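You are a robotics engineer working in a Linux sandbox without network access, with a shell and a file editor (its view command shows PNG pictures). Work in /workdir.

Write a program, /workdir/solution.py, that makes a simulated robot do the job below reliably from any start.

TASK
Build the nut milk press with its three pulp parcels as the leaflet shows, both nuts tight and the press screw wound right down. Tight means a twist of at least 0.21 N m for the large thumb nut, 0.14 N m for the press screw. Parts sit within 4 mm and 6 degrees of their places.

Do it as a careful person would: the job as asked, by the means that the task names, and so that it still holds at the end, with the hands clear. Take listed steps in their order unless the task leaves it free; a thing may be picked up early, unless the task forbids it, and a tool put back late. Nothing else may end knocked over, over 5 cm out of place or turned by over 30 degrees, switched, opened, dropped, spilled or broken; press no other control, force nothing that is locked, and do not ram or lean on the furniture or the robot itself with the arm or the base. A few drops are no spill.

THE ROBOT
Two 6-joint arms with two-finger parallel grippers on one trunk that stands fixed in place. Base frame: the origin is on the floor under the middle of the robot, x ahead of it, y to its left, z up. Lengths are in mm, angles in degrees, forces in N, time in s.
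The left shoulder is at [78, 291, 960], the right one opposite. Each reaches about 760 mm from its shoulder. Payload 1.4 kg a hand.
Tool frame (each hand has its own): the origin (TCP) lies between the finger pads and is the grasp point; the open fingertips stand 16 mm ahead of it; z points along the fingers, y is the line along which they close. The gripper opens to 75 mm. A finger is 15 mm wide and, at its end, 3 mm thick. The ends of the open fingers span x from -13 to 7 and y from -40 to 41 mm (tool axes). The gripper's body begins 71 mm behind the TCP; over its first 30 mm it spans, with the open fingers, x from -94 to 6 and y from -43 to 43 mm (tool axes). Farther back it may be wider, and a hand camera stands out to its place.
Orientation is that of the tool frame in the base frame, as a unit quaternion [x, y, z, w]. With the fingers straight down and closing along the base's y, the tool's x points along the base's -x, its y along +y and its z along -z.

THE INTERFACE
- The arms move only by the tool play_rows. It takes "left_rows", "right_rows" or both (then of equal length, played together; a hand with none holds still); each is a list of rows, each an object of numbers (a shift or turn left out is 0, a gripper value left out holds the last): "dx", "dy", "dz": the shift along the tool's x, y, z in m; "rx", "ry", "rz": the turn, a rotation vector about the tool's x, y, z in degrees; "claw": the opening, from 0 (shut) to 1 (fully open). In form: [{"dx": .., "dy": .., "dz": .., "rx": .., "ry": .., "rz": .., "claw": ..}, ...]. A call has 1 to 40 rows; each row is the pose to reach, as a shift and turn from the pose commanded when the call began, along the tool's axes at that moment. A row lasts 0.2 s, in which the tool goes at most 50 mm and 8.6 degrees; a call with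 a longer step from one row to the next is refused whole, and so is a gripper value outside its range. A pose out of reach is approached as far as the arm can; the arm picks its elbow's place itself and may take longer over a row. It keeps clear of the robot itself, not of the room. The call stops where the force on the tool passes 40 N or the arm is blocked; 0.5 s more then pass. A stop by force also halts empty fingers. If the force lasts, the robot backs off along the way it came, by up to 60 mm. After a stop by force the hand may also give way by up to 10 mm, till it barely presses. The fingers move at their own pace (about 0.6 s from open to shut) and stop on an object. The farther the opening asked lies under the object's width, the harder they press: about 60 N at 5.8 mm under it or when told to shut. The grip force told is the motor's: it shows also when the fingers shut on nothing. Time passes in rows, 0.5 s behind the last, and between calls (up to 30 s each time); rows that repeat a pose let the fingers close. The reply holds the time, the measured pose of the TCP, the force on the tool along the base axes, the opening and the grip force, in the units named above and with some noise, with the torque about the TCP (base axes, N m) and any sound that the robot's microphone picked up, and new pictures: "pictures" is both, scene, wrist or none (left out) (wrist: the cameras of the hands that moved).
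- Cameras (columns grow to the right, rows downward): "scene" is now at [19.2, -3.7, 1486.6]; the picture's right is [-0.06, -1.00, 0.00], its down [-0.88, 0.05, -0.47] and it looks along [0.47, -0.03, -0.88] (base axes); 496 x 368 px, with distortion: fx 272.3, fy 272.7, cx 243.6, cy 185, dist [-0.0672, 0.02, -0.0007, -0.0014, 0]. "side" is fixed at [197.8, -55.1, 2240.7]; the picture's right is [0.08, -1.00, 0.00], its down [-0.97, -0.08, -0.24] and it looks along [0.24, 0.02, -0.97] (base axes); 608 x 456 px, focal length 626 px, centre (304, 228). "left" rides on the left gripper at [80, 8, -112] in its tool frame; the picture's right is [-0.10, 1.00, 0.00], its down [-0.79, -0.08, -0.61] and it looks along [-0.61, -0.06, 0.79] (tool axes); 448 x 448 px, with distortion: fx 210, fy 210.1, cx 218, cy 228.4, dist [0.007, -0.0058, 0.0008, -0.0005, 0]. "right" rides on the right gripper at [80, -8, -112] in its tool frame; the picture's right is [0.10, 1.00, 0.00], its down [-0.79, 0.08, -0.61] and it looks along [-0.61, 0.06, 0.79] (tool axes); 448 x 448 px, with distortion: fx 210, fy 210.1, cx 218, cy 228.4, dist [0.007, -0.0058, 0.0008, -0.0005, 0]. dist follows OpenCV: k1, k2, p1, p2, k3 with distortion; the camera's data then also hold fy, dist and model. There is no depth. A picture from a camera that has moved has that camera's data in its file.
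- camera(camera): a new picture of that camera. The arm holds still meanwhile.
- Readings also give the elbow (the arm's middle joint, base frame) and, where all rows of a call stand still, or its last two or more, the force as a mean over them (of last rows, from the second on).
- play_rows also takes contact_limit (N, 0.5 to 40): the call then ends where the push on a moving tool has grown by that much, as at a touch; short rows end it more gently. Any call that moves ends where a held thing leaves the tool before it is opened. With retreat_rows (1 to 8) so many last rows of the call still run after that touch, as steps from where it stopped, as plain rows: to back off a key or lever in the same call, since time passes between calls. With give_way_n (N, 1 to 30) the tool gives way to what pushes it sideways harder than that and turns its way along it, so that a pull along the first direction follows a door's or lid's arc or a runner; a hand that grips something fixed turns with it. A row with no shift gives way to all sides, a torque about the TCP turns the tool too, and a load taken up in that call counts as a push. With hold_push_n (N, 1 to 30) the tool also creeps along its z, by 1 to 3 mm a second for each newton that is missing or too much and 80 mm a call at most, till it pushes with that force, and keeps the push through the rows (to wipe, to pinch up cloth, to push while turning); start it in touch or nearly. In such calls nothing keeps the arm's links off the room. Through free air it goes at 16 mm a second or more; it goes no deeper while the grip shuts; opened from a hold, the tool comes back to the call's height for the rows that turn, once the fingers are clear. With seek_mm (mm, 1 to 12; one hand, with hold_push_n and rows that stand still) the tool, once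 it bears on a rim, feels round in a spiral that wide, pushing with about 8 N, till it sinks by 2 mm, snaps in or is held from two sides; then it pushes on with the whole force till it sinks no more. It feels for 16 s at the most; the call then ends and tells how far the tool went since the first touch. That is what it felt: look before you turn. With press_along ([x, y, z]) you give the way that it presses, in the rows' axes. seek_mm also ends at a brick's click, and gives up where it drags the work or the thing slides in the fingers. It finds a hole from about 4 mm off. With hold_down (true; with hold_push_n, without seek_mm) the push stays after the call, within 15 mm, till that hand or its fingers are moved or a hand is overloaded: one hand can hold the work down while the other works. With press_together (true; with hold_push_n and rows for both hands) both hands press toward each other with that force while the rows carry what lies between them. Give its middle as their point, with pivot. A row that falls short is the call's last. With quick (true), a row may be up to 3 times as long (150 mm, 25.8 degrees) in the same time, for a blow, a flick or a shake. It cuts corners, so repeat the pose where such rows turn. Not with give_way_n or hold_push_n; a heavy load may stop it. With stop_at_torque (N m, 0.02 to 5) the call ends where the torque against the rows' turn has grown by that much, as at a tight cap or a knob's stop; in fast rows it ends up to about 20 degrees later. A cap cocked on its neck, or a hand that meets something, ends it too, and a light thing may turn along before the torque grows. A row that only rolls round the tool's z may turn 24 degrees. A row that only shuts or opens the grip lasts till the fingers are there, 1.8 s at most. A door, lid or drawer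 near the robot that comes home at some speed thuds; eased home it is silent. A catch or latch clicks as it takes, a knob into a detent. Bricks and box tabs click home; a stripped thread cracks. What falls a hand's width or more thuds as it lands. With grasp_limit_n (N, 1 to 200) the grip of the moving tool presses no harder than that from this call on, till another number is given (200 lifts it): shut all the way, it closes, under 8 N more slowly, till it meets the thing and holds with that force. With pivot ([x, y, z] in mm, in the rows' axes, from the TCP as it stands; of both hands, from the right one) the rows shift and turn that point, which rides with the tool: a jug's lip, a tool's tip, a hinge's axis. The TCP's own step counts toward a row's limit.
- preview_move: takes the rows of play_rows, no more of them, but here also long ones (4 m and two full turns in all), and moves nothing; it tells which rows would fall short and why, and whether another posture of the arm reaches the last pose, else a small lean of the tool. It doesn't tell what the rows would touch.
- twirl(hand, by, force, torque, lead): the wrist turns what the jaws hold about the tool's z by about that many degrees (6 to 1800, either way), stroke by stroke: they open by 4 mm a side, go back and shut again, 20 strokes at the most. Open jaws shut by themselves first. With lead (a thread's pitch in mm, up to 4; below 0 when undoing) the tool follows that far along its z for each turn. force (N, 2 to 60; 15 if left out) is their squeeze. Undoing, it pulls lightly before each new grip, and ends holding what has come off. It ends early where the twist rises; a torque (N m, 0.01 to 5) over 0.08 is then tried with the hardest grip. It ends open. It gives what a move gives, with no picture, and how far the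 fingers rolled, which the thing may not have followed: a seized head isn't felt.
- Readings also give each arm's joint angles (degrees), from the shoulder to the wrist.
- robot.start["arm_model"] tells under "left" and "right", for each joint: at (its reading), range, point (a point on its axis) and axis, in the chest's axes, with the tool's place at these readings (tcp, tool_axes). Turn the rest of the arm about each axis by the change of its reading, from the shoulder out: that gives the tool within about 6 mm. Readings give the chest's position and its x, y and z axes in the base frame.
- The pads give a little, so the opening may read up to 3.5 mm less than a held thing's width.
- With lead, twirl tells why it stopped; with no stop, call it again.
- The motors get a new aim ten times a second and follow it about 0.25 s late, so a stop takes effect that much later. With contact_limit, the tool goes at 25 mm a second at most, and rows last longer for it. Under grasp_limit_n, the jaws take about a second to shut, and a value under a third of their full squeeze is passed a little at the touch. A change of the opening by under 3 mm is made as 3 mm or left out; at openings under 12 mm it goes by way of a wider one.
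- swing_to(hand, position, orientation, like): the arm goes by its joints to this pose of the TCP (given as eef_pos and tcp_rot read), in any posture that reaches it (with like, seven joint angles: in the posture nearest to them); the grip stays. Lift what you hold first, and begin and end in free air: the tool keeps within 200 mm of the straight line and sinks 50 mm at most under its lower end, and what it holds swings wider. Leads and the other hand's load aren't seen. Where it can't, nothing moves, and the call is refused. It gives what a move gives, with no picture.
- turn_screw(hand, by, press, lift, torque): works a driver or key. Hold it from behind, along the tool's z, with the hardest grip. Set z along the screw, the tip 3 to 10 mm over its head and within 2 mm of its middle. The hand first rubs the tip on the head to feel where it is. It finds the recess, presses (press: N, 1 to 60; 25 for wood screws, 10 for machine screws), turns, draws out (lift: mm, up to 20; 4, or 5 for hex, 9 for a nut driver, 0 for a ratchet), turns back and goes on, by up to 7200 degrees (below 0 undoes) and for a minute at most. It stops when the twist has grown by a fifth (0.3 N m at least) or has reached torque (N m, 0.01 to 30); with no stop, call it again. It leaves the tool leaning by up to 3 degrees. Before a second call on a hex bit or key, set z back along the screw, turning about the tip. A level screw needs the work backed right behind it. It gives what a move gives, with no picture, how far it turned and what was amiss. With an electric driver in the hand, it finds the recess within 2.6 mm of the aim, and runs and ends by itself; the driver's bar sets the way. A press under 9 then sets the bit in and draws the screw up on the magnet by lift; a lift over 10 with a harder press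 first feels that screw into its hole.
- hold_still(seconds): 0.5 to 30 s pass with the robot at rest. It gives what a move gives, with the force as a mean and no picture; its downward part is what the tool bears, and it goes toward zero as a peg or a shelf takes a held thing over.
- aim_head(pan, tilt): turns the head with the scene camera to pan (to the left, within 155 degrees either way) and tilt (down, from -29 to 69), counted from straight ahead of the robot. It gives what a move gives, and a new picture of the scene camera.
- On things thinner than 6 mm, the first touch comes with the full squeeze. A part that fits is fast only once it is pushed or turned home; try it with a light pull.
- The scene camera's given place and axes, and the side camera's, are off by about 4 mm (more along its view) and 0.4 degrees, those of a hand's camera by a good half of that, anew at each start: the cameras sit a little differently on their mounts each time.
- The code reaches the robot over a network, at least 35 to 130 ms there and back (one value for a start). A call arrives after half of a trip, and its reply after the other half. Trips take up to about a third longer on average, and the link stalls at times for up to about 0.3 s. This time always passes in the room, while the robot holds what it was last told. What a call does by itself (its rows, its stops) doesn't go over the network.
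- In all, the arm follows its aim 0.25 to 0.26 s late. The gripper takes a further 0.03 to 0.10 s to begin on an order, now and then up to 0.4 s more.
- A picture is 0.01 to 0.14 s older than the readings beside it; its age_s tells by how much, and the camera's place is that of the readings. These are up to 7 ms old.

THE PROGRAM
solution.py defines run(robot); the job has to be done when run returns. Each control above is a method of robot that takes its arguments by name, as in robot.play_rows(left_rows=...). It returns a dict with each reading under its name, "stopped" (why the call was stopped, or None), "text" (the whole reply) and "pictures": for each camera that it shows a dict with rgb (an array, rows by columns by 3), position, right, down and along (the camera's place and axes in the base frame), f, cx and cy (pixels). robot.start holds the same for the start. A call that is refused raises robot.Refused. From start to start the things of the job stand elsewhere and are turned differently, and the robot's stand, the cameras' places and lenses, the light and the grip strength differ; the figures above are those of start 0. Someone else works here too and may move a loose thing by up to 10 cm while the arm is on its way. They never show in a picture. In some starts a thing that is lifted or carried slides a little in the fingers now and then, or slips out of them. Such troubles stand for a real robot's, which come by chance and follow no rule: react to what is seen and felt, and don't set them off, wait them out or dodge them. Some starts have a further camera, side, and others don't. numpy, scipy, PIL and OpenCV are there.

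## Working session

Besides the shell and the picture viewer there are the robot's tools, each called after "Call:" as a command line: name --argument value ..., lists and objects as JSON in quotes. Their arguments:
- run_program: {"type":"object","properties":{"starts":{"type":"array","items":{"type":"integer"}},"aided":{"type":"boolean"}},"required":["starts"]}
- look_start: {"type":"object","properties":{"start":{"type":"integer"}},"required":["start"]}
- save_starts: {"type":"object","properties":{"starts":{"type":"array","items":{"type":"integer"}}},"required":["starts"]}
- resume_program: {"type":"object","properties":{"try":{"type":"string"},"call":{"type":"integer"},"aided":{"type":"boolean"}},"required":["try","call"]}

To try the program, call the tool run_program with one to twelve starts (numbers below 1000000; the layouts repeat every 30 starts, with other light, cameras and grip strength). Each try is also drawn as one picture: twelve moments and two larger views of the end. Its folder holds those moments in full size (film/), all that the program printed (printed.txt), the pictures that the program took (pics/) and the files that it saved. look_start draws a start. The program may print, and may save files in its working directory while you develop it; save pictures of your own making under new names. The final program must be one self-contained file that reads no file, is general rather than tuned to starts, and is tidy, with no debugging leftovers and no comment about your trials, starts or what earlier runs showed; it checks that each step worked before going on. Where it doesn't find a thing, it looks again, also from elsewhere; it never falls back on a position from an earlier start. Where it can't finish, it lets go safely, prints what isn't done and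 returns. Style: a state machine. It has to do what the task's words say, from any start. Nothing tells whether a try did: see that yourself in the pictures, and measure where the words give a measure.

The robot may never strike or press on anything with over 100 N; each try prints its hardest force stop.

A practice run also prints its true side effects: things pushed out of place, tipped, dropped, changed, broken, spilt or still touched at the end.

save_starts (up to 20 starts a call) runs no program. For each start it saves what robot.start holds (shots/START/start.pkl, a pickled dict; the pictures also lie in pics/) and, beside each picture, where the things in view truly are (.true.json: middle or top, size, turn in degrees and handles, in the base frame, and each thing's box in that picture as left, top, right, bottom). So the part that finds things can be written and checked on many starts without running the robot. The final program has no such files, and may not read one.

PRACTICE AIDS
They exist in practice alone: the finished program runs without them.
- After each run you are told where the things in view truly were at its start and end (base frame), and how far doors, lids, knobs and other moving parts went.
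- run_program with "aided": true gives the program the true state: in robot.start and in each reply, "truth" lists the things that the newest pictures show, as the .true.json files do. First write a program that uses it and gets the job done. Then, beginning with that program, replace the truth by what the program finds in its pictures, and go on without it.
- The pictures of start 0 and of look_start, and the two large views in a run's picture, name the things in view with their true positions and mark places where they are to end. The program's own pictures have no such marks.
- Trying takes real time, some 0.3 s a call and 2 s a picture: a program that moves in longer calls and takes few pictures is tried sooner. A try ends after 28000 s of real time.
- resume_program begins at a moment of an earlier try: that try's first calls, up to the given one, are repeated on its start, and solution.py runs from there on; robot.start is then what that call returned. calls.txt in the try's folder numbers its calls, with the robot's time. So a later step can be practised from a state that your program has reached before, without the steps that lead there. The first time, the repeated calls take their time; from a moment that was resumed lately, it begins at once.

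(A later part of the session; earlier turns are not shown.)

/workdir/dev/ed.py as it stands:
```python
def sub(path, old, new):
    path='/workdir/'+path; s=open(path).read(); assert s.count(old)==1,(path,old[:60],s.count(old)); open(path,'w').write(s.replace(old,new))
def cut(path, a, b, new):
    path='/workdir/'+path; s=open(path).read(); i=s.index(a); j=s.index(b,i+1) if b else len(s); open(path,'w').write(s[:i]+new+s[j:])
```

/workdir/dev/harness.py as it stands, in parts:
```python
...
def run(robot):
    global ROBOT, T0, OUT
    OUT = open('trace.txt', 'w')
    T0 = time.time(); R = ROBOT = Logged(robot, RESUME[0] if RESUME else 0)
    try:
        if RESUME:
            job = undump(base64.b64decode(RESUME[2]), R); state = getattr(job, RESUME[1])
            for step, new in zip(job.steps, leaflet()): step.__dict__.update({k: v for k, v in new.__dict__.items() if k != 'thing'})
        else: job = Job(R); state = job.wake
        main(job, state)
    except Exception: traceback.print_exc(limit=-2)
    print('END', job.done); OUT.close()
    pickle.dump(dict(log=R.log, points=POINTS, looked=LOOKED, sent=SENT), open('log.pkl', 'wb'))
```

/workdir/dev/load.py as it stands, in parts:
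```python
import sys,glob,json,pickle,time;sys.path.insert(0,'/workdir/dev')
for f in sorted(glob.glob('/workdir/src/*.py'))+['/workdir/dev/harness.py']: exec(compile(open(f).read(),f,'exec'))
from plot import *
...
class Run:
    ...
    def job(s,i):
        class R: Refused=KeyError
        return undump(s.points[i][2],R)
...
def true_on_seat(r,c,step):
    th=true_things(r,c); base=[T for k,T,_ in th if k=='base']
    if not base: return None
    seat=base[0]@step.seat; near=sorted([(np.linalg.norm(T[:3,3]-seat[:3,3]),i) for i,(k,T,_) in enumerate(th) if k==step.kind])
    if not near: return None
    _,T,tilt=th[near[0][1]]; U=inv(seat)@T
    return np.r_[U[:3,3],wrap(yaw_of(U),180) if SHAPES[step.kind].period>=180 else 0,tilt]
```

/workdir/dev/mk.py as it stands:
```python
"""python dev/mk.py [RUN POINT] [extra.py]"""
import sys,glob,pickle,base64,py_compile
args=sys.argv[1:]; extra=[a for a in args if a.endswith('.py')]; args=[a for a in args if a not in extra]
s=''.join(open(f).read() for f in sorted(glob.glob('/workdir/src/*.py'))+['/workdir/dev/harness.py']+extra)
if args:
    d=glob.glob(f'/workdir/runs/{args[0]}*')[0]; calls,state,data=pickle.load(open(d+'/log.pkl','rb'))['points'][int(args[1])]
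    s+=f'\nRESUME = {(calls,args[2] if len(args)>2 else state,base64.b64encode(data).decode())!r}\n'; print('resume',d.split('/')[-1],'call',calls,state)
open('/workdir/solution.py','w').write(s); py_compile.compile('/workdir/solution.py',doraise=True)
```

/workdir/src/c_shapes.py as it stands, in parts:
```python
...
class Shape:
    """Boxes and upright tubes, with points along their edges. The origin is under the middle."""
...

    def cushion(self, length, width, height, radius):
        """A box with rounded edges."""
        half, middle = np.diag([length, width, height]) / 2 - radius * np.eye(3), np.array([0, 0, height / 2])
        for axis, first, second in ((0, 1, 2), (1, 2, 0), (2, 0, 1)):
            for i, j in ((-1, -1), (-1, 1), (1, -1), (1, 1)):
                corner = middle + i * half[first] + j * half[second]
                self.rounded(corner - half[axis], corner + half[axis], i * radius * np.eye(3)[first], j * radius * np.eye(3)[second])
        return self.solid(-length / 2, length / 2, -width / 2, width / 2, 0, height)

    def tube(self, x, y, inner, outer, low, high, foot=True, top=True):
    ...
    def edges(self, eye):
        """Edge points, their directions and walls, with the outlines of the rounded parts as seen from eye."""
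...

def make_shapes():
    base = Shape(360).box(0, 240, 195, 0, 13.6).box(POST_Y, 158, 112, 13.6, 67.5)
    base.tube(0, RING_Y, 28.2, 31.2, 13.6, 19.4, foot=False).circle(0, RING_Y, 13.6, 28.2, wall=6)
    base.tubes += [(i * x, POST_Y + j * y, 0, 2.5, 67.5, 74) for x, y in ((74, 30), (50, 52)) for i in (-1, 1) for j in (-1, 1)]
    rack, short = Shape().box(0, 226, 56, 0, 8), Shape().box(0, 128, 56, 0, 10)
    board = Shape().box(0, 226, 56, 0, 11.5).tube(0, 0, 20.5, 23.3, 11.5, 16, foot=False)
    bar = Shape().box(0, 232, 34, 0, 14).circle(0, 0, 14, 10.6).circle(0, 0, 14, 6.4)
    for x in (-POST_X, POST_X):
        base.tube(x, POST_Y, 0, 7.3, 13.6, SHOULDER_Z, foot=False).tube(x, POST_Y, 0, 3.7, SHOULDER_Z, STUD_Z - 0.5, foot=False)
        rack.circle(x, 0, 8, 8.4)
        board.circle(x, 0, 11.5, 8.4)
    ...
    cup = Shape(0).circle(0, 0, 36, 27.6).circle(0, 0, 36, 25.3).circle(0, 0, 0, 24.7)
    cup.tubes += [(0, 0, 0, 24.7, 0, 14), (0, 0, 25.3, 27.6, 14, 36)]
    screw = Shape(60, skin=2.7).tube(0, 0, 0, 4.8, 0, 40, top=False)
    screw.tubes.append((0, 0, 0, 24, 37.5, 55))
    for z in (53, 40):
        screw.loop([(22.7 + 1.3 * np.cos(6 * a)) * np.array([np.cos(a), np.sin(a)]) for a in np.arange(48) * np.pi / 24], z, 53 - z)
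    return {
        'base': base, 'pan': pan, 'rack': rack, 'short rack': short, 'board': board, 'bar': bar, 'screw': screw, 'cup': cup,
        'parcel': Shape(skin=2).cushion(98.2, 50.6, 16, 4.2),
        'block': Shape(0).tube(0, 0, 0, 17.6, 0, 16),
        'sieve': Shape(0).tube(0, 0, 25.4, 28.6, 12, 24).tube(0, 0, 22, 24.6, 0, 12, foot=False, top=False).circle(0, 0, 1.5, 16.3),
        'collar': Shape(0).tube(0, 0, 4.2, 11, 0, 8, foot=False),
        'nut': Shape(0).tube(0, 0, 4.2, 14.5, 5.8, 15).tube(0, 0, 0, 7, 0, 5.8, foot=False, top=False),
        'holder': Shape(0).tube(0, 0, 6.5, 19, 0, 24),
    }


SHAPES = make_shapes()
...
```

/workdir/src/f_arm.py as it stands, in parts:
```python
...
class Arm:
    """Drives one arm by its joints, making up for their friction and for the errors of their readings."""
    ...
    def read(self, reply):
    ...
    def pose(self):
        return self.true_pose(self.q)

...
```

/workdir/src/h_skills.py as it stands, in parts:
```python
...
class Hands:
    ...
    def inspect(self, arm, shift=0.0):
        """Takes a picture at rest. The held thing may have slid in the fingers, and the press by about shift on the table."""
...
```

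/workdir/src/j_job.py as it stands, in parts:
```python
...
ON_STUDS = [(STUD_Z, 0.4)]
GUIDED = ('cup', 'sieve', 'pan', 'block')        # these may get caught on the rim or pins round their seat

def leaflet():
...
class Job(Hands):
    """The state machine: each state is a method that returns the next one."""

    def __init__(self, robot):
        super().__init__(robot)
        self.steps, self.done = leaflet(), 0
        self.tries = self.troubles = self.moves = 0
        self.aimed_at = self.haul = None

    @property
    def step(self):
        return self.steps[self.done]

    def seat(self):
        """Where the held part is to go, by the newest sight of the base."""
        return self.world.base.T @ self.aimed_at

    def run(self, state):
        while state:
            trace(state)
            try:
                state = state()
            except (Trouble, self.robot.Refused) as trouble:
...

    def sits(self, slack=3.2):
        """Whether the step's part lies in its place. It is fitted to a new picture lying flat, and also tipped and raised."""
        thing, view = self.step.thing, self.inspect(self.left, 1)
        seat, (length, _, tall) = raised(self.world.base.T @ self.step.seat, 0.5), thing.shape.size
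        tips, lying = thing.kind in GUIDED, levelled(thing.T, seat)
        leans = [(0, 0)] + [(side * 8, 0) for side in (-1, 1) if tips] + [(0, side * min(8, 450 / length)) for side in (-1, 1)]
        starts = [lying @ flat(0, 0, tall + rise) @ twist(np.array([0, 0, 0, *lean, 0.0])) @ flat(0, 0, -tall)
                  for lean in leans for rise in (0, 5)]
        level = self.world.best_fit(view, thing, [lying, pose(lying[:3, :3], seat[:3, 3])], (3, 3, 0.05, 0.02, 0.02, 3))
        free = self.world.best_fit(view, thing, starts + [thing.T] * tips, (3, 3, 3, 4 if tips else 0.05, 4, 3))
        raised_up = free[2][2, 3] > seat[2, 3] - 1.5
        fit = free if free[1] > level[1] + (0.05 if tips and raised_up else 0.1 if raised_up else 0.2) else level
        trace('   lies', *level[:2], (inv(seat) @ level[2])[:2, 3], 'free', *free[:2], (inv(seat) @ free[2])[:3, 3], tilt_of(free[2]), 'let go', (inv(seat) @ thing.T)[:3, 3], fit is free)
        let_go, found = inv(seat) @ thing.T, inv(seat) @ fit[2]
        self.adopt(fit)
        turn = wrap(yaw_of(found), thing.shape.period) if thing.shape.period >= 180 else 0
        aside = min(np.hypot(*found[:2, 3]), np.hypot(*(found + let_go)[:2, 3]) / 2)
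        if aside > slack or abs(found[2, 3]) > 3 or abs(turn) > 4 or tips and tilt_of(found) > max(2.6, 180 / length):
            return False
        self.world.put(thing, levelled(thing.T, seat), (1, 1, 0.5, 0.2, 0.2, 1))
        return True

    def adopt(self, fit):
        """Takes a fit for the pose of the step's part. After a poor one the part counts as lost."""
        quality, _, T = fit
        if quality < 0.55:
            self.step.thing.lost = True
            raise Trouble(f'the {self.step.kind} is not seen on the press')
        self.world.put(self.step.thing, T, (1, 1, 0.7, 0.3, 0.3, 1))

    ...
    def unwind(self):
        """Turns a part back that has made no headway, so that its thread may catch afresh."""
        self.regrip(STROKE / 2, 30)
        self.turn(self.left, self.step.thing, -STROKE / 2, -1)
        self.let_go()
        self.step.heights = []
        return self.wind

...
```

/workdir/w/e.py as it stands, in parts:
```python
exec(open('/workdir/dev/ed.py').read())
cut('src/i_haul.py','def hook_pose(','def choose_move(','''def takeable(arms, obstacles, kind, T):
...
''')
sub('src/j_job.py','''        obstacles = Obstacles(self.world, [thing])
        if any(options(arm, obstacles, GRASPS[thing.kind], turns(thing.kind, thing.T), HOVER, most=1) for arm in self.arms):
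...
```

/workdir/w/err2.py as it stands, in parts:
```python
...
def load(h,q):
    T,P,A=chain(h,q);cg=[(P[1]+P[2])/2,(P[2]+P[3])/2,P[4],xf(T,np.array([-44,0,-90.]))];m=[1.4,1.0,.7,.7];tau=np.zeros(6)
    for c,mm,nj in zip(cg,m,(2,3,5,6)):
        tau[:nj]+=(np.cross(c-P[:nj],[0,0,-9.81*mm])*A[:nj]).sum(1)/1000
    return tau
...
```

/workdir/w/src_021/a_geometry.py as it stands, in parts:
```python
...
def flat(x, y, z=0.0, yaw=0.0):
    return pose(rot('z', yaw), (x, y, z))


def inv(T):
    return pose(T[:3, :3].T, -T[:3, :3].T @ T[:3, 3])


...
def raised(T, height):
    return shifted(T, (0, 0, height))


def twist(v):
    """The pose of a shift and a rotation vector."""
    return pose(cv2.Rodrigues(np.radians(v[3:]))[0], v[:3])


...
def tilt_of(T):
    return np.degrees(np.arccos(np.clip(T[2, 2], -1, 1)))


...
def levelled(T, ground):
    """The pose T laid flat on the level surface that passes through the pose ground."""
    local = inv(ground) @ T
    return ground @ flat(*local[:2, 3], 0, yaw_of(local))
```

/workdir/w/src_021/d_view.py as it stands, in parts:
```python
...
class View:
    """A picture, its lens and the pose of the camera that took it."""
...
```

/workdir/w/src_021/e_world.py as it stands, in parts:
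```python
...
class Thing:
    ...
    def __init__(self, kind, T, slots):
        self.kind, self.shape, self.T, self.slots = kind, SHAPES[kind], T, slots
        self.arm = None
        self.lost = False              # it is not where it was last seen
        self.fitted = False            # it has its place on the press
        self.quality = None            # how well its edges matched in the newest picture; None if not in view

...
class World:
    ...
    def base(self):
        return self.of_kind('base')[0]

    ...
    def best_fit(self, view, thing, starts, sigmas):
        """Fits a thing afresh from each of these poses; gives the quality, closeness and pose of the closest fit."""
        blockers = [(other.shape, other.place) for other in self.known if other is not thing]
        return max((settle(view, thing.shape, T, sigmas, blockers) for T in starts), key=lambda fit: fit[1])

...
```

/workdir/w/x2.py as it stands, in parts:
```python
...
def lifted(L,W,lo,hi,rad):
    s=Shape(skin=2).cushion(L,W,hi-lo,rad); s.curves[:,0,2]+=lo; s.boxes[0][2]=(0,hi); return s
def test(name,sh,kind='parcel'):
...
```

```bash
cd /workdir && export OMP_NUM_THREADS=1 OPENBLAS_NUM_THREADS=1 && python - <<'E'
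exec(open('/workdir/dev/ed.py').read())
sub('src/c_shapes.py','''    def cushion(self, length, width, height, radius):
        """A box with rounded edges."""
        half, middle = np.diag([length, width, height]) / 2 - radius * np.eye(3), np.array([0, 0, height / 2])
''','''    def cushion(self, length, width, height, radius, shade):
        """A box with rounded edges. Its outline is that of the lit part, above the height shade."""
        half, middle = np.diag([length, width, height - shade]) / 2 - radius * np.eye(3), np.array([0, 0, (height + shade) / 2])
''')
sub('src/c_shapes.py','cushion(98.2, 50.6, 16, 4.2)','cushion(*eval(os.environ.get("PARCEL", "98.2, 50.6, 16, 4.2, 0")))')
sub('src/c_shapes.py','tube(0, 0, 0, 17.6, 0, 16)','tube(0, 0, 0, float(os.environ.get("BLOCK", 17.6)), 0, 16)')
sub('src/c_shapes.py','def make_shapes():\n','def make_shapes():\n    import os\n')
sub('w/x2.py','Shape(skin=2).cushion(L,W,hi-lo,rad); s.curves[:,0,2]+=lo; s.boxes[0][2]=(0,hi)','Shape(skin=2).cushion(L,W,hi,rad,lo)')
s=open('w/x2.py').read(); s=s[:s.index("for L,W")]+'''for L,W,lo,hi,rad in ((99,51.3,5,16.5,4.2),(98.5,51.3,5,16.5,4.2),(98.5,51.3,6,16.5,4.2),(98.5,51.6,7,16.5,4.2),(99,51.6,7,17,4.8)): test((L,W,lo,hi,rad),lifted(L,W,lo,hi,rad))
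'''; open('w/x2.py','w').write(s)
E
python w/x2.py & (PARCEL="98.5,51.3,16.5,4.2,5" BLOCK=18 python dev/heldbench.py parcel,block | grep -v gain\ 1 | tail -5); wait; (PARCEL="98.5,51,16,4.2,3" BLOCK=18.3 python dev/heldbench.py parcel,block | tail -5) & python dev/heldbench.py parcel,block | tail -5; wait
```

```text
now 21 [-1.41  0.03  0.79  0.6 ] [0.79 0.42] 2.7
(99, 51.3, 5, 16.5, 4.2) 21 [-0.25 -0.01  0.82  0.7 ] [1.31 0.5 ] 4.0
(98.5, 51.3, 5, 16.5, 4.2) 21 [-0.51 -0.02  0.83  0.73] [0.7 0.5] 1.4
(98.5, 51.3, 6, 16.5, 4.2) 21 [-0.36 -0.02  0.83  0.75] [0.66 0.5 ] 1.3
(98.5, 51.6, 7, 16.5, 4.2) 21 [-0.11 -0.02  0.83  0.77] [0.64 0.51] 1.3
(99, 51.6, 7, 17, 4.8) 21 [-0.11 -0.01  0.83  0.75] [0.63 0.5 ] 1.3
  113 465 parcel [ 4.81  2.13 -5.35 -1.72  0.84  0.82]
  113 612 parcel [ 4.33  0.94 -8.2  -1.61  0.78  0.76]
  113 866 block [ 3.32  0.25 -2.8  -1.51  0.81  0.86]
parcel 19 median [ 2.33  0.87 -3.08 -0.7   0.84  0.81] sd [1.27 0.49 1.54 0.59 0.02 0.03] gain [0.01 0.07]
block 6 median [ 2.26 -0.12 -2.5  -0.82  0.84  0.83] sd [0.6  0.45 0.64 1.66 0.02 0.02] gain [0.01 0.05]
    gain 113 601 parcel [0.63 0.48 0.78 0.7 ] [-1. -1. -4. -3.  4. -0.]
    gain 113 739 parcel [0.65 0.51 0.82 0.77] [ 1. -0.  5. -1. -1.  0.]
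    gain 113 856 block [0.81 0.73 0.85 0.83] [-1. -0. -1. -0.  4. -0.]
parcel 19 median [ 0.76  1.   -1.34 -0.66  0.84  0.81] sd [0.83 0.51 1.02 0.7  0.01 0.02] gain [0.01 0.05]
block 6 median [ 1.09 -0.32 -0.43 -0.41  0.83  0.84] sd [0.52 0.44 0.43 1.2  0.02 0.02] gain [0.01 0.06]
    gain 113 739 parcel [0.51 0.31 0.82 0.76] [ 1. -1.  4. -1.  1. -0.]
    gain 113 856 block [0.82 0.72 0.83 0.8 ] [-2. -0.  0.  0.  5. -0.]
  113 866 block [ 4.23  0.36 -4.16 -1.26  0.85  0.86]
parcel 18 median [ 1.53  0.87 -1.95 -0.64  0.84  0.82] sd [1.29 0.46 1.07 0.83 0.02 0.03] gain [0.03 0.09]
block 6 median [ 3.55  0.02 -4.21 -1.16  0.84  0.83] sd [0.63 0.47 0.2  0.44 0.01 0.02] gain [0.02 0.09]
```

```bash
cd /workdir && export OMP_NUM_THREADS=1 OPENBLAS_NUM_THREADS=1 && python - <<'E'
s=open('w/x2.py').read(); s=s[:s.index("for L,W")]+'''for L,W,lo,hi,rad in ((98.2,50.6,6,16.5,4.2),(98.2,50.4,7,16.5,4.2),(97.6,50.4,6,16.5,4.2)): test((L,W,lo,hi,rad),lifted(L,W,lo,hi,rad))
'''; open('w/x2.py','w').write(s)
E
(python w/x2.py; PARCEL="97.6,50.4,16.5,4.2,6" python dev/heldbench.py parcel | tail -1 ) & (PARCEL="98.2,50.6,16.5,4.2,6" python dev/heldbench.py parcel | tail -1;  PARCEL="98.2,50.4,16.5,4.2,7" python dev/heldbench.py parcel | tail -1); wait
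```

```text
now 21 [-1.41  0.03  0.79  0.6 ] [0.79 0.42] 2.7
(98.2, 50.6, 6, 16.5, 4.2) 21 [-0.26 -0.05  0.82  0.68] [0.67 0.42] 1.3
(98.2, 50.4, 7, 16.5, 4.2) 21 [ 0.   -0.06  0.81  0.65] [0.64 0.42] 1.4
(97.6, 50.4, 6, 16.5, 4.2) 21 [-0.06 -0.06  0.8   0.64] [0.67 0.42] 1.4
parcel 19 median [ 1.55  0.96 -2.07 -0.59  0.84  0.82] sd [1.03 0.46 1.59 0.56 0.02 0.02] gain [0.   0.07]
parcel 19 median [ 1.16  0.92 -1.5  -0.64  0.84  0.82] sd [0.98 0.46 1.63 0.53 0.02 0.03] gain [0.01 0.08]
parcel 19 median [ 1.08  0.9  -1.65 -0.57  0.84  0.81] sd [0.95 0.46 1.62 0.51 0.02 0.03] gain [0.01 0.06]
```

```bash
cd /workdir && export OMP_NUM_THREADS=1 OPENBLAS_NUM_THREADS=1 && (PARCEL="97.6,50.2,16.5,4.2,6" python dev/heldbench.py parcel > w/o1.txt ) & (cd /workdir; PARCEL="97.8,50.3,16.2,4.2,4.5" python dev/heldbench.py parcel > w/o2.txt); wait; cd /workdir; cat w/o1.txt; echo; cat w/o2.txt
```

```text
    gain 102 712 parcel [0.77 0.64 0.8  0.73] [-1. -1. -3. -3. -7.  1.]
    gain 109 566 parcel [0.59 0.45 0.84 0.74] [ 2.  0. 10. -0. -1.  0.]
    gain 113 458 parcel [0.77 0.62 0.81 0.73] [-1. -0.  1. -0.  3.  0.]
    gain 113 601 parcel [0.76 0.62 0.79 0.7 ] [ 1. -1. -3. -3.  1. -0.]
    gain 113 612 parcel [0.74 0.61 0.77 0.69] [ 1. -0. -2. -2.  1. -0.]
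  113 612 parcel [ 3.08  0.6  -7.11 -1.27  0.75  0.73]
    gain 113 739 parcel [0.52 0.32 0.82 0.75] [ 1. -0.  4. -1.  1. -0.]
parcel 19 median [ 0.98  0.94 -1.18 -0.52  0.85  0.81] sd [1.02 0.46 1.78 0.6  0.02 0.03] gain [0.01 0.06]

    gain 102 614 parcel [0.84 0.71 0.86 0.8 ] [-3. -0. -1. -0.  2.  0.]
    gain 102 708 parcel [0.74 0.67 0.79 0.74] [-7. -1. -4. -0.  6. -1.]
  102 712 parcel [ 3.43  1.01 -2.03  0.33  0.84  0.76]
    gain 105 644 parcel [0.77 0.65 0.83 0.74] [ 1.  1. -2.  0. -2. -0.]
    gain 109 566 parcel [0.72 0.58 0.82 0.74] [ 4. -1.  1.  0.  3.  1.]
  109 576 parcel [-4.55  2.38  6.89  0.23  0.84  0.68]
    gain 113 458 parcel [0.77 0.63 0.83 0.74] [-1. -0.  0. -0.  3.  0.]
  113 465 parcel [ 2.98  1.81 -2.2  -1.44  0.85  0.82]
    gain 113 601 parcel [0.76 0.61 0.79 0.72] [ 2. -0. -5. -3.  3. -0.]
    gain 113 604 parcel [0.73 0.58 0.76 0.7 ] [ 3. -1. -6. -3.  3. -0.]
    gain 113 612 parcel [0.78 0.62 0.83 0.8 ] [ 3. -1. -5. -2.  3. -1.]
    gain 113 739 parcel [0.54 0.35 0.82 0.75] [ 1. -0.  3. -1.  1. -0.]
parcel 19 median [ 1.06  0.98 -1.02 -0.41  0.84  0.82] sd [1.6  0.58 2.03 0.71 0.03 0.03] gain [0.01 0.08]
```

```bash
cd /workdir && export OMP_NUM_THREADS=1 OPENBLAS_NUM_THREADS=1 && grep -n "SHAPES\b" src/*.py | grep -v "SHAPES\[" ; python - <<'E'
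exec(open('/workdir/dev/ed.py').read())
sub('src/c_shapes.py','def make_shapes():\n    import os\n','def make_shapes():\n    """A soft or chamfered part shows another outline in the hand than where it lies."""\n')
cut('src/c_shapes.py',"        'parcel': Shape(skin=2)","        'sieve': Shape(0)","""        'parcel': Shape(skin=2).cushion(98.5, 51.6, 16.5, 4.2, 7), 'held parcel': Shape(skin=2).cushion(98.2, 50.6, 16, 4.2, 0),
        'block': Shape(0).tube(0, 0, 0, 18.2, 0, 16), 'held block': Shape(0).tube(0, 0, 0, 17.6, 0, 16),
""")
sub('src/e_world.py',"self.kind, self.shape, self.T, self.slots = kind, SHAPES[kind], T, slots","self.kind, self.T, self.slots = kind, T, slots")
sub('src/e_world.py',"""    @property
    def place(self):""","""    @property
    def shape(self):
        return self.arm and SHAPES.get('held ' + self.kind) or SHAPES[self.kind]

    @property
    def place(self):""")
sub('src/j_job.py',"GUIDED = ('cup', 'sieve', 'pan', 'block')        # these may get caught on the rim or pins round their seat",
"""GUIDED = ('cup', 'sieve', 'pan')        # these may get caught on the rim or pins round their seat
PLAIN = ('parcel', 'block')             # these show too few edges for a lean to be seen""")
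cut('src/j_job.py',"    def sits(self","        self.adopt(fit)\n        turn",'''    def sits(self, slack=3.2):
        """Whether the step's part lies in its place. It is fitted to a new picture lying flat, and also tipped and raised."""
        thing, view = self.step.thing, self.inspect(self.left, 1)
        seat, (length, _, tall) = raised(self.world.base.T @ self.step.seat, 0.5), thing.shape.size
        tips, lying = thing.kind in GUIDED, levelled(thing.T, seat)
        fit = self.world.best_fit(view, thing, [lying, pose(lying[:3, :3], seat[:3, 3])], (3, 3, 0.05, 0.02, 0.02, 3))
        trace('   lies', *fit[:2], (inv(seat) @ fit[2])[:2, 3], 'let go', (inv(seat) @ thing.T)[:3, 3])
        if thing.kind not in PLAIN:
            leans = [(0, 0)] + [(side * 8, 0) for side in (-1, 1) if tips] + [(0, side * min(8, 450 / length)) for side in (-1, 1)]
            starts = [lying @ flat(0, 0, tall + rise) @ twist(np.array([0, 0, 0, *lean, 0.0])) @ flat(0, 0, -tall)
                      for lean in leans for rise in (0, 5)]
            free = self.world.best_fit(view, thing, starts + [thing.T] * tips, (3, 3, 3, 4 if tips else 0.05, 4, 3))
            sunk = free[2][2, 3] < seat[2, 3] - 1.5
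            if free[1] > fit[1] + (0.2 if sunk else 0.05 if tips else 0.1):
                fit = free
            trace('   free', *free[:2], (inv(seat) @ free[2])[:3, 3], tilt_of(free[2]), fit is free)
        let_go, found = inv(seat) @ thing.T, inv(seat) @ fit[2]
''')
sub('src/j_job.py',"        if aside > slack or abs","        if aside > slack + 0.6 * (thing.kind == 'block') or abs")
E
cat > dev/sitbench.py <<'E'
"""python dev/sitbench.py RUN steps...: replays the check pictures."""
exec(open('/workdir/dev/load.py').read())
out=[]; LAST={}
def trace(*a): LAST[a[0].strip()]=a
for d in sorted(glob.glob(f'/workdir/runs/{sys.argv[1]}*')):
    r=Run(d.split('/')[-1])
    for i,(c0,state,data) in enumerate(r.points):
        if state!='check' or c0+2 not in r.looked: continue
        J=r.job(i); LAST.clear()
        if str(J.done) not in sys.argv[2:]: continue
        c=c0+2; arm=J.left; arm.relax=lambda *a,**k:None; p=r.calls[c][2]['pictures']['left']
        v=View(dict(p,rgb=cv2.imdecode(p['rgb'],1))); v.q,v.opening=r.looked[c][2:4]; arm.q=v.q; arm.view=lambda:v
        try: ok=J.sits()
        except Trouble: ok=None
        if 'lies' not in LAST: print(J.done,d[-3:],c,'trouble'); continue
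        t=true_on_seat(r,c,J.step); t=t+(0,.6,0,0,0) if t is not None else np.zeros(5); L,F=LAST['lies'],LAST.get('free')
        used=F and F[-1]; est=(F[3] if used else L[3])[:2]
        odd=not ok or used or np.hypot(*t[:2])>3 or np.hypot(*(est-t[:2]))>1.8 or abs(t[2])>2
        out.append((J.done,est-t[:2]))
        if odd: print(J.done,d[-3:],c,ok,'level',np.round(L[1:3],2),L[3].round(1),*(('free',np.round(F[1:3],2),F[3].round(1),round(F[4],1),'F' if used else '') if F else ()),'letgo',L[5].round(1),'true',t.round(1))
for k in sorted({o[0] for o in out}):
    e=np.array([o[1] for o in out if o[0]==k]); print(k,len(e),np.median(e,0),e.std(0))
E
python dev/sitbench.py 021 4 6 8 10 | cut -c1-170 & bash dev/sims.sh "45 2" "48 55"; wait
```

```text
src/c_shapes.py:183:SHAPES = make_shapes()
4 102 634 True level [0.84 0.76] [ 3.4 -0.4] letgo [ 2.7 -0.2 -1.2] true [ 4.2 -0.7  0.  -1.   0. ]
6 102 722 False level [0.83 0.74] [ 3.2 -0.9] letgo [ 2.9 -0.9 -0.5] true [ 4.2 -0.7  0.   0.   0. ]
4 109 588 False level [0.82 0.75] [2.7 3.7] letgo [ 2.1  3.8 -1. ] true [ 3.5  3.5  0.  -1.   0. ]
4 113 477 False level [0.85 0.79] [4.5 0.5] letgo [ 3.9  0.6 -0.9] true [ 5.3 -0.4  0.  -1.   0. ]
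6 113 622 True level [0.82 0.74] [6.5 1.3] letgo [-1.3  1.2 -0.8] true [7.1 0.9 0.  0.  0. ]
4 7 [-0.73 -0.08] [0.52 0.41]
6 7 [-0.07 -0.24] [0.66 0.55]
8 7 [-0.23 -0.43] [0.52 0.35]
10 10 [0.07 0.09] [0.53 0.65]
RESULT 45 done 17 actions 40 time 60
RESULT 2 done 17 actions 28 time 31
RESULT 48 done 17 actions 31 time 41
RESULT 55 done 17 actions 34 time 49
```

```bash
cd /workdir && export OMP_NUM_THREADS=1 OPENBLAS_NUM_THREADS=1 && python - <<'E'
exec(open('/workdir/dev/ed.py').read())
sub('src/j_job.py',"np.hypot(*(found + let_go)[:2, 3]) / 2)","np.hypot(*(3 * found + let_go)[:2, 3]) / 4)")
E
(python dev/sitbench.py 021 0 1 2 3 > w/sb1.txt 2>&1 & python dev/sitbench.py 021 5 7 9 11 12 13 > w/sb2.txt 2>&1; wait); cat w/sb1.txt w/sb2.txt | cut -c1-190; python dev/lint.py | grep -v "undefined trace"
```

```text
0 102 394 False level [0.61 0.45] [ 1.1 -5.4] free [0.74 0.64] [  3.4 -12.2   5.8] 10.8 F letgo [ 2.5 -6.8  0.8] true [ 2.5 -8.4 -3.   0.  11. ]
2 102 526 True level [0.8  0.67] [0.4 0. ] free [0.81 0.72] [ 0.5  0.3 -1.1] 1.1 F letgo [ 0.6  0.9 -1.2] true [ 0.5 -1.4  0.   0.   0. ]
2 103 358 True level [0.82 0.66] [ 0.6 -0.2] free [0.83 0.72] [ 0.5  0.2 -1.2] 1.3 F letgo [ 0.6  0.8 -1.2] true [ 1.4 -1.3  0.   0.   0. ]
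0 104 302 None level [0.5  0.33] [1.2 3.8] free [0.26 0.19] [  1.1 -48.2   4. ] 6.7  letgo [  8.9 -52.6  -0.5] true [  0.3   6.1 -15.    0.   86. ]
2 105 428 True level [0.79 0.66] [0.8 0.5] free [0.8  0.69] [ 0.8  1.3 -1. ] 1.0  letgo [ 0.8  1.1 -0.7] true [ 0.6 -1.4  0.   0.   0. ]
2 108 397 True level [0.8  0.63] [-0.3  0.2] free [0.82 0.71] [-0.2  0.4 -1. ] 1.4 F letgo [-0.2  0.9 -1.1] true [ 0.2 -0.5  0.   0.   0. ]
0 109 299 False level [0.65 0.47] [ 0.1 -4.6] free [0.77 0.67] [ -0.1 -11.4   4.1] 9.7 F letgo [ 0.3 -8.6  1.7] true [ 1.4 -8.3 -2.   0.  10. ]
1 111 303 True level [0.84 0.78] [0.3 2.1] free [0.84 0.8 ] [0.3 2.4 0.7] 0.3  letgo [0.3 2.2 0.4] true [-0.3  3.2  0.   0.   0. ]
0 113 184 False level [0.68 0.5 ] [ 0.4 -0.9] free [0.78 0.67] [ 2.6 -3.8  2.6] 6.2 F letgo [ 1.  -0.4 -0.1] true [ 2. -2. -2.  0.  7.]
2 113 352 True level [0.8  0.66] [-0.  -0.2] free [0.82 0.72] [-0.   0.4 -1.3] 0.8 F letgo [-0.   0.9 -1.4] true [-0.1 -1.3  0.   0.   0. ]
0 14 [ 0.2  -0.98] [0.7  1.06]
1 9 [0.51 0.11] [0.47 0.6 ]
2 9 [-0.02  1.27] [0.46 0.4 ]
3 8 [-0.37 -0.08] [0.44 0.3 ]
9 102 897 True level [0.79 0.67] [-2.1 -0. ] free [0.81 0.71] [-1.2 -0.1  1.5] 0.3  letgo [ 0.2 -0.1  1.8] true [ 0.1 -0.9  0.  -1.   0. ]
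13 108 986 True level [0.78 0.68] [0.5 1.5] free [0.78 0.68] [ 1.2  3.5 -1.9] 1.7  letgo [ 0.6  1.6 -0.2] true [ 0.7 -1.2  0.   0.   0. ]
5 6 [0.19 0.01] [0.59 0.49]
7 6 [-0.18 -0.23] [0.55 0.34]
9 6 [-1.   -0.11] [1.17 0.48]
11 6 [-0.42  0.2 ] [0.45 0.38]
12 6 [-0.25 -0.54] [0.73 0.78]
13 4 [0.26 1.08] [0.64 1.1 ]
unknown step tolist 1012
unused: ['Job', 'wake']
```

```bash
cd /workdir && grep -E "^\[" runs/021_start108*/trace.txt | grep -E "step 1[3-6]" | head -12; grep -E "^\[" runs/021_start108*/trace.txt | tail -2; python - <<'E'
exec(open('/workdir/dev/ed.py').read())
sub('dev/harness.py',"            for step, new in zip(job.steps, leaflet()): step.__dict__.update({k: v for k, v in new.__dict__.items() if k != 'thing'})",
"""            for step, new in zip(job.steps, leaflet()): step.__dict__.update({k: v for k, v in new.__dict__.items() if k not in ('thing', 'heights', 'fits') or k not in step.__dict__})
            job.__dict__.setdefault('errand', None)
            for arm in job.arms: arm.__dict__.setdefault('adrift', False); arm.__dict__.setdefault('shunned', [])""")
E
ls runs | tail -14
```

```text
[78] fetch step 13 call 922 t 1417 real 1817
[79] fit step 13 call 935 t 1438 real 1841
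[80] check step 13 call 984 t 1492 real 1934
[81] advance step 13 call 986 t 1492 real 1936
[82] fetch step 14 call 986 t 1492 real 1936
[83] fit step 14 call 997 t 1511 real 1955
[84] wind step 14 call 1011 t 1533 real 1993
[85] wind step 14 call 1015 t 1548 real 2024
[86] wind step 14 call 1028 t 1575 real 2063
[87] wind step 14 call 1038 t 1600 real 2098
[88] wind step 14 call 1048 t 1622 real 2131
[89] wind step 14 call 1058 t 1647 real 2172
[156] advance step 16 call 1701 t 2894 real 4065
[157] finish step 17 call 1701 t 2894 real 4065
021_start102
021_start103
021_start104
021_start105
021_start106
021_start107
021_start108
021_start109
021_start110
021_start111
021_start112
021_start113
022_start0
022_start1
```

```bash
cd /workdir && export OMP_NUM_THREADS=1 OPENBLAS_NUM_THREADS=1 && cat > w/x3.py <<'E'
exec(open('/workdir/dev/load.py').read())
r=Run('021_start108'); J=r.job(84); J.errand=None
for a in J.arms: a.adrift=False; a.shunned=[]
for step,new in zip(J.steps,leaflet()): step.__dict__.update({k:v for k,v in new.__dict__.items() if k!='thing'})
n=[0]
def send(arm,aims,claw=None,**o):
    arm.aim=np.array(aims[-1]); arm.q=arm.aim-arm.sag; n[0]+=1
    if claw is not None: arm.opening=max(claw,30.5); 
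    arm.reply=dict(arm.reply,stopped=None,left_wrist_torque=[0,0,0.6 if n[0]>60 else 0.3 if n[0]>30 else 0])
Arm.send=send
v=r.view(max(c for c in r.looked if c<=1011))
J.inspect=lambda *a:v
H=[9,8,3,3,3,3,3,3,3]
real=J.height
def height(): real(); return H.pop(0)
J.height=height
J.left.held=None
state=J.wind
for _ in range(8):
    print(state.__name__); state=state()
    if state.__name__=='fetch': break
print(J.unwind.__name__); J.done=14; J.unwind()
E
python w/x3.py 2>&1 | cut -c1-150 | tail -30; python dev/mk.py
```

```text
   lies 0.83 0.70 [0.12 1.09 7.49]
     trim [6.07 0.24] 0.24
     turned -60.07 -53.18 False lag [ 0.04  0.49 -0.72  0.41 -0.05  0.39] [2.5, 2.0, 1.6] [0, 0, 0.3] 30.50 27.80
     turned -53.18 -47.20 False lag [ 0.04  0.49 -0.72  0.41 -0.05  0.39] [2.5, 2.0, 1.6] [0, 0, 0.3] 30.50 27.80
     turned -47.20 -41.21 False lag [ 0.04  0.49 -0.72  0.41 -0.05  0.39] [2.5, 2.0, 1.6] [0, 0, 0.3] 30.50 27.80
     turned -41.21 -35.21 False lag [ 0.04  0.49 -0.72  0.41 -0.05  0.39] [2.5, 2.0, 1.6] [0, 0, 0.3] 30.50 27.80
     turned -35.21 -29.22 False lag [ 0.04  0.49 -0.72  0.41 -0.05  0.39] [2.5, 2.0, 1.6] [0, 0, 0.3] 30.50 27.80
     turned -29.22 -23.22 False lag [ 0.04  0.49 -0.72  0.41 -0.05  0.39] [2.5, 2.0, 1.6] [0, 0, 0.3] 30.50 27.80
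     turned -23.22 -17.09 False lag [ 0.04  0.49 -0.72  0.41 -0.05  0.39] [2.5, 2.0, 1.6] [0, 0, 0.3] 30.50 27.80
     turned -17.09 -11.09 False lag [ 0.04  0.49 -0.72  0.41 -0.05  0.39] [2.5, 2.0, 1.6] [0, 0, 0.3] 30.50 27.80
     turned -11.09 -5.08 False lag [ 0.04  0.49 -0.72  0.41 -0.05  0.39] [2.5, 2.0, 1.6] [0, 0, 0.3] 30.50 27.80
     turned -5.08 0.91 False lag [ 0.04  0.49 -0.72  0.41 -0.05  0.39] [2.5, 2.0, 1.6] [0, 0, 0.3] 30.50 27.80
     turned 0.91 6.89 False lag [ 0.04  0.49 -0.72  0.41 -0.05  0.39] [2.5, 2.0, 1.6] [0, 0, 0.3] 30.50 27.80
     turned 6.89 12.90 False lag [ 0.04  0.49 -0.72  0.41 -0.05  0.39] [2.5, 2.0, 1.6] [0, 0, 0.3] 30.50 27.80
     turned 12.90 18.88 False lag [ 0.04  0.49 -0.72  0.41 -0.05  0.39] [2.5, 2.0, 1.6] [0, 0, 0.3] 30.50 27.80
     turned 18.88 24.90 False lag [ 0.04  0.49 -0.72  0.41 -0.05  0.39] [2.5, 2.0, 1.6] [0, 0, 0.3] 30.50 27.80
     turned 24.90 30.89 False lag [ 0.04  0.49 -0.72  0.41 -0.05  0.39] [2.5, 2.0, 1.6] [0, 0, 0.3] 30.50 27.80
     turned 30.89 36.76 False lag [ 0.04  0.49 -0.72  0.41 -0.05  0.39] [2.5, 2.0, 1.6] [0, 0, 0.3] 30.50 27.80
     turned 36.76 42.76 False lag [ 0.04  0.49 -0.72  0.41 -0.05  0.39] [2.5, 2.0, 1.6] [0, 0, 0.3] 30.50 27.80
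     turned 42.76 48.86 False lag [ 0.04  0.49 -0.72  0.41 -0.05  0.39] [2.5, 2.0, 1.6] [0, 0, 0.3] 30.50 27.80
     turned 48.86 54.78 False lag [ 0.04  0.49 -0.72  0.41 -0.05  0.39] [2.5, 2.0, 1.6] [0, 0, 0.3] 30.50 27.80
     turned 54.78 60.89 False lag [ 0.04  0.49 -0.72  0.41 -0.05  0.39] [2.5, 2.0, 1.6] [0, 0, 0.6] 30.50 27.80
check
   lies 0.83 0.70 [0.12 1.09 7.5 ]
advance
 Step 15 done: nut
unwind
   lies 0.83 0.70 [0.13 1.09 7.51]
     trim [9.66 0.2 ] 0.20
     turned 90.06 -90.73 False lag [ 0.04  0.59 -0.84  0.56 -0.05  0.33] [2.5, 2.0, 1.6] [0, 0, 0.6] 30.50 27.80
```

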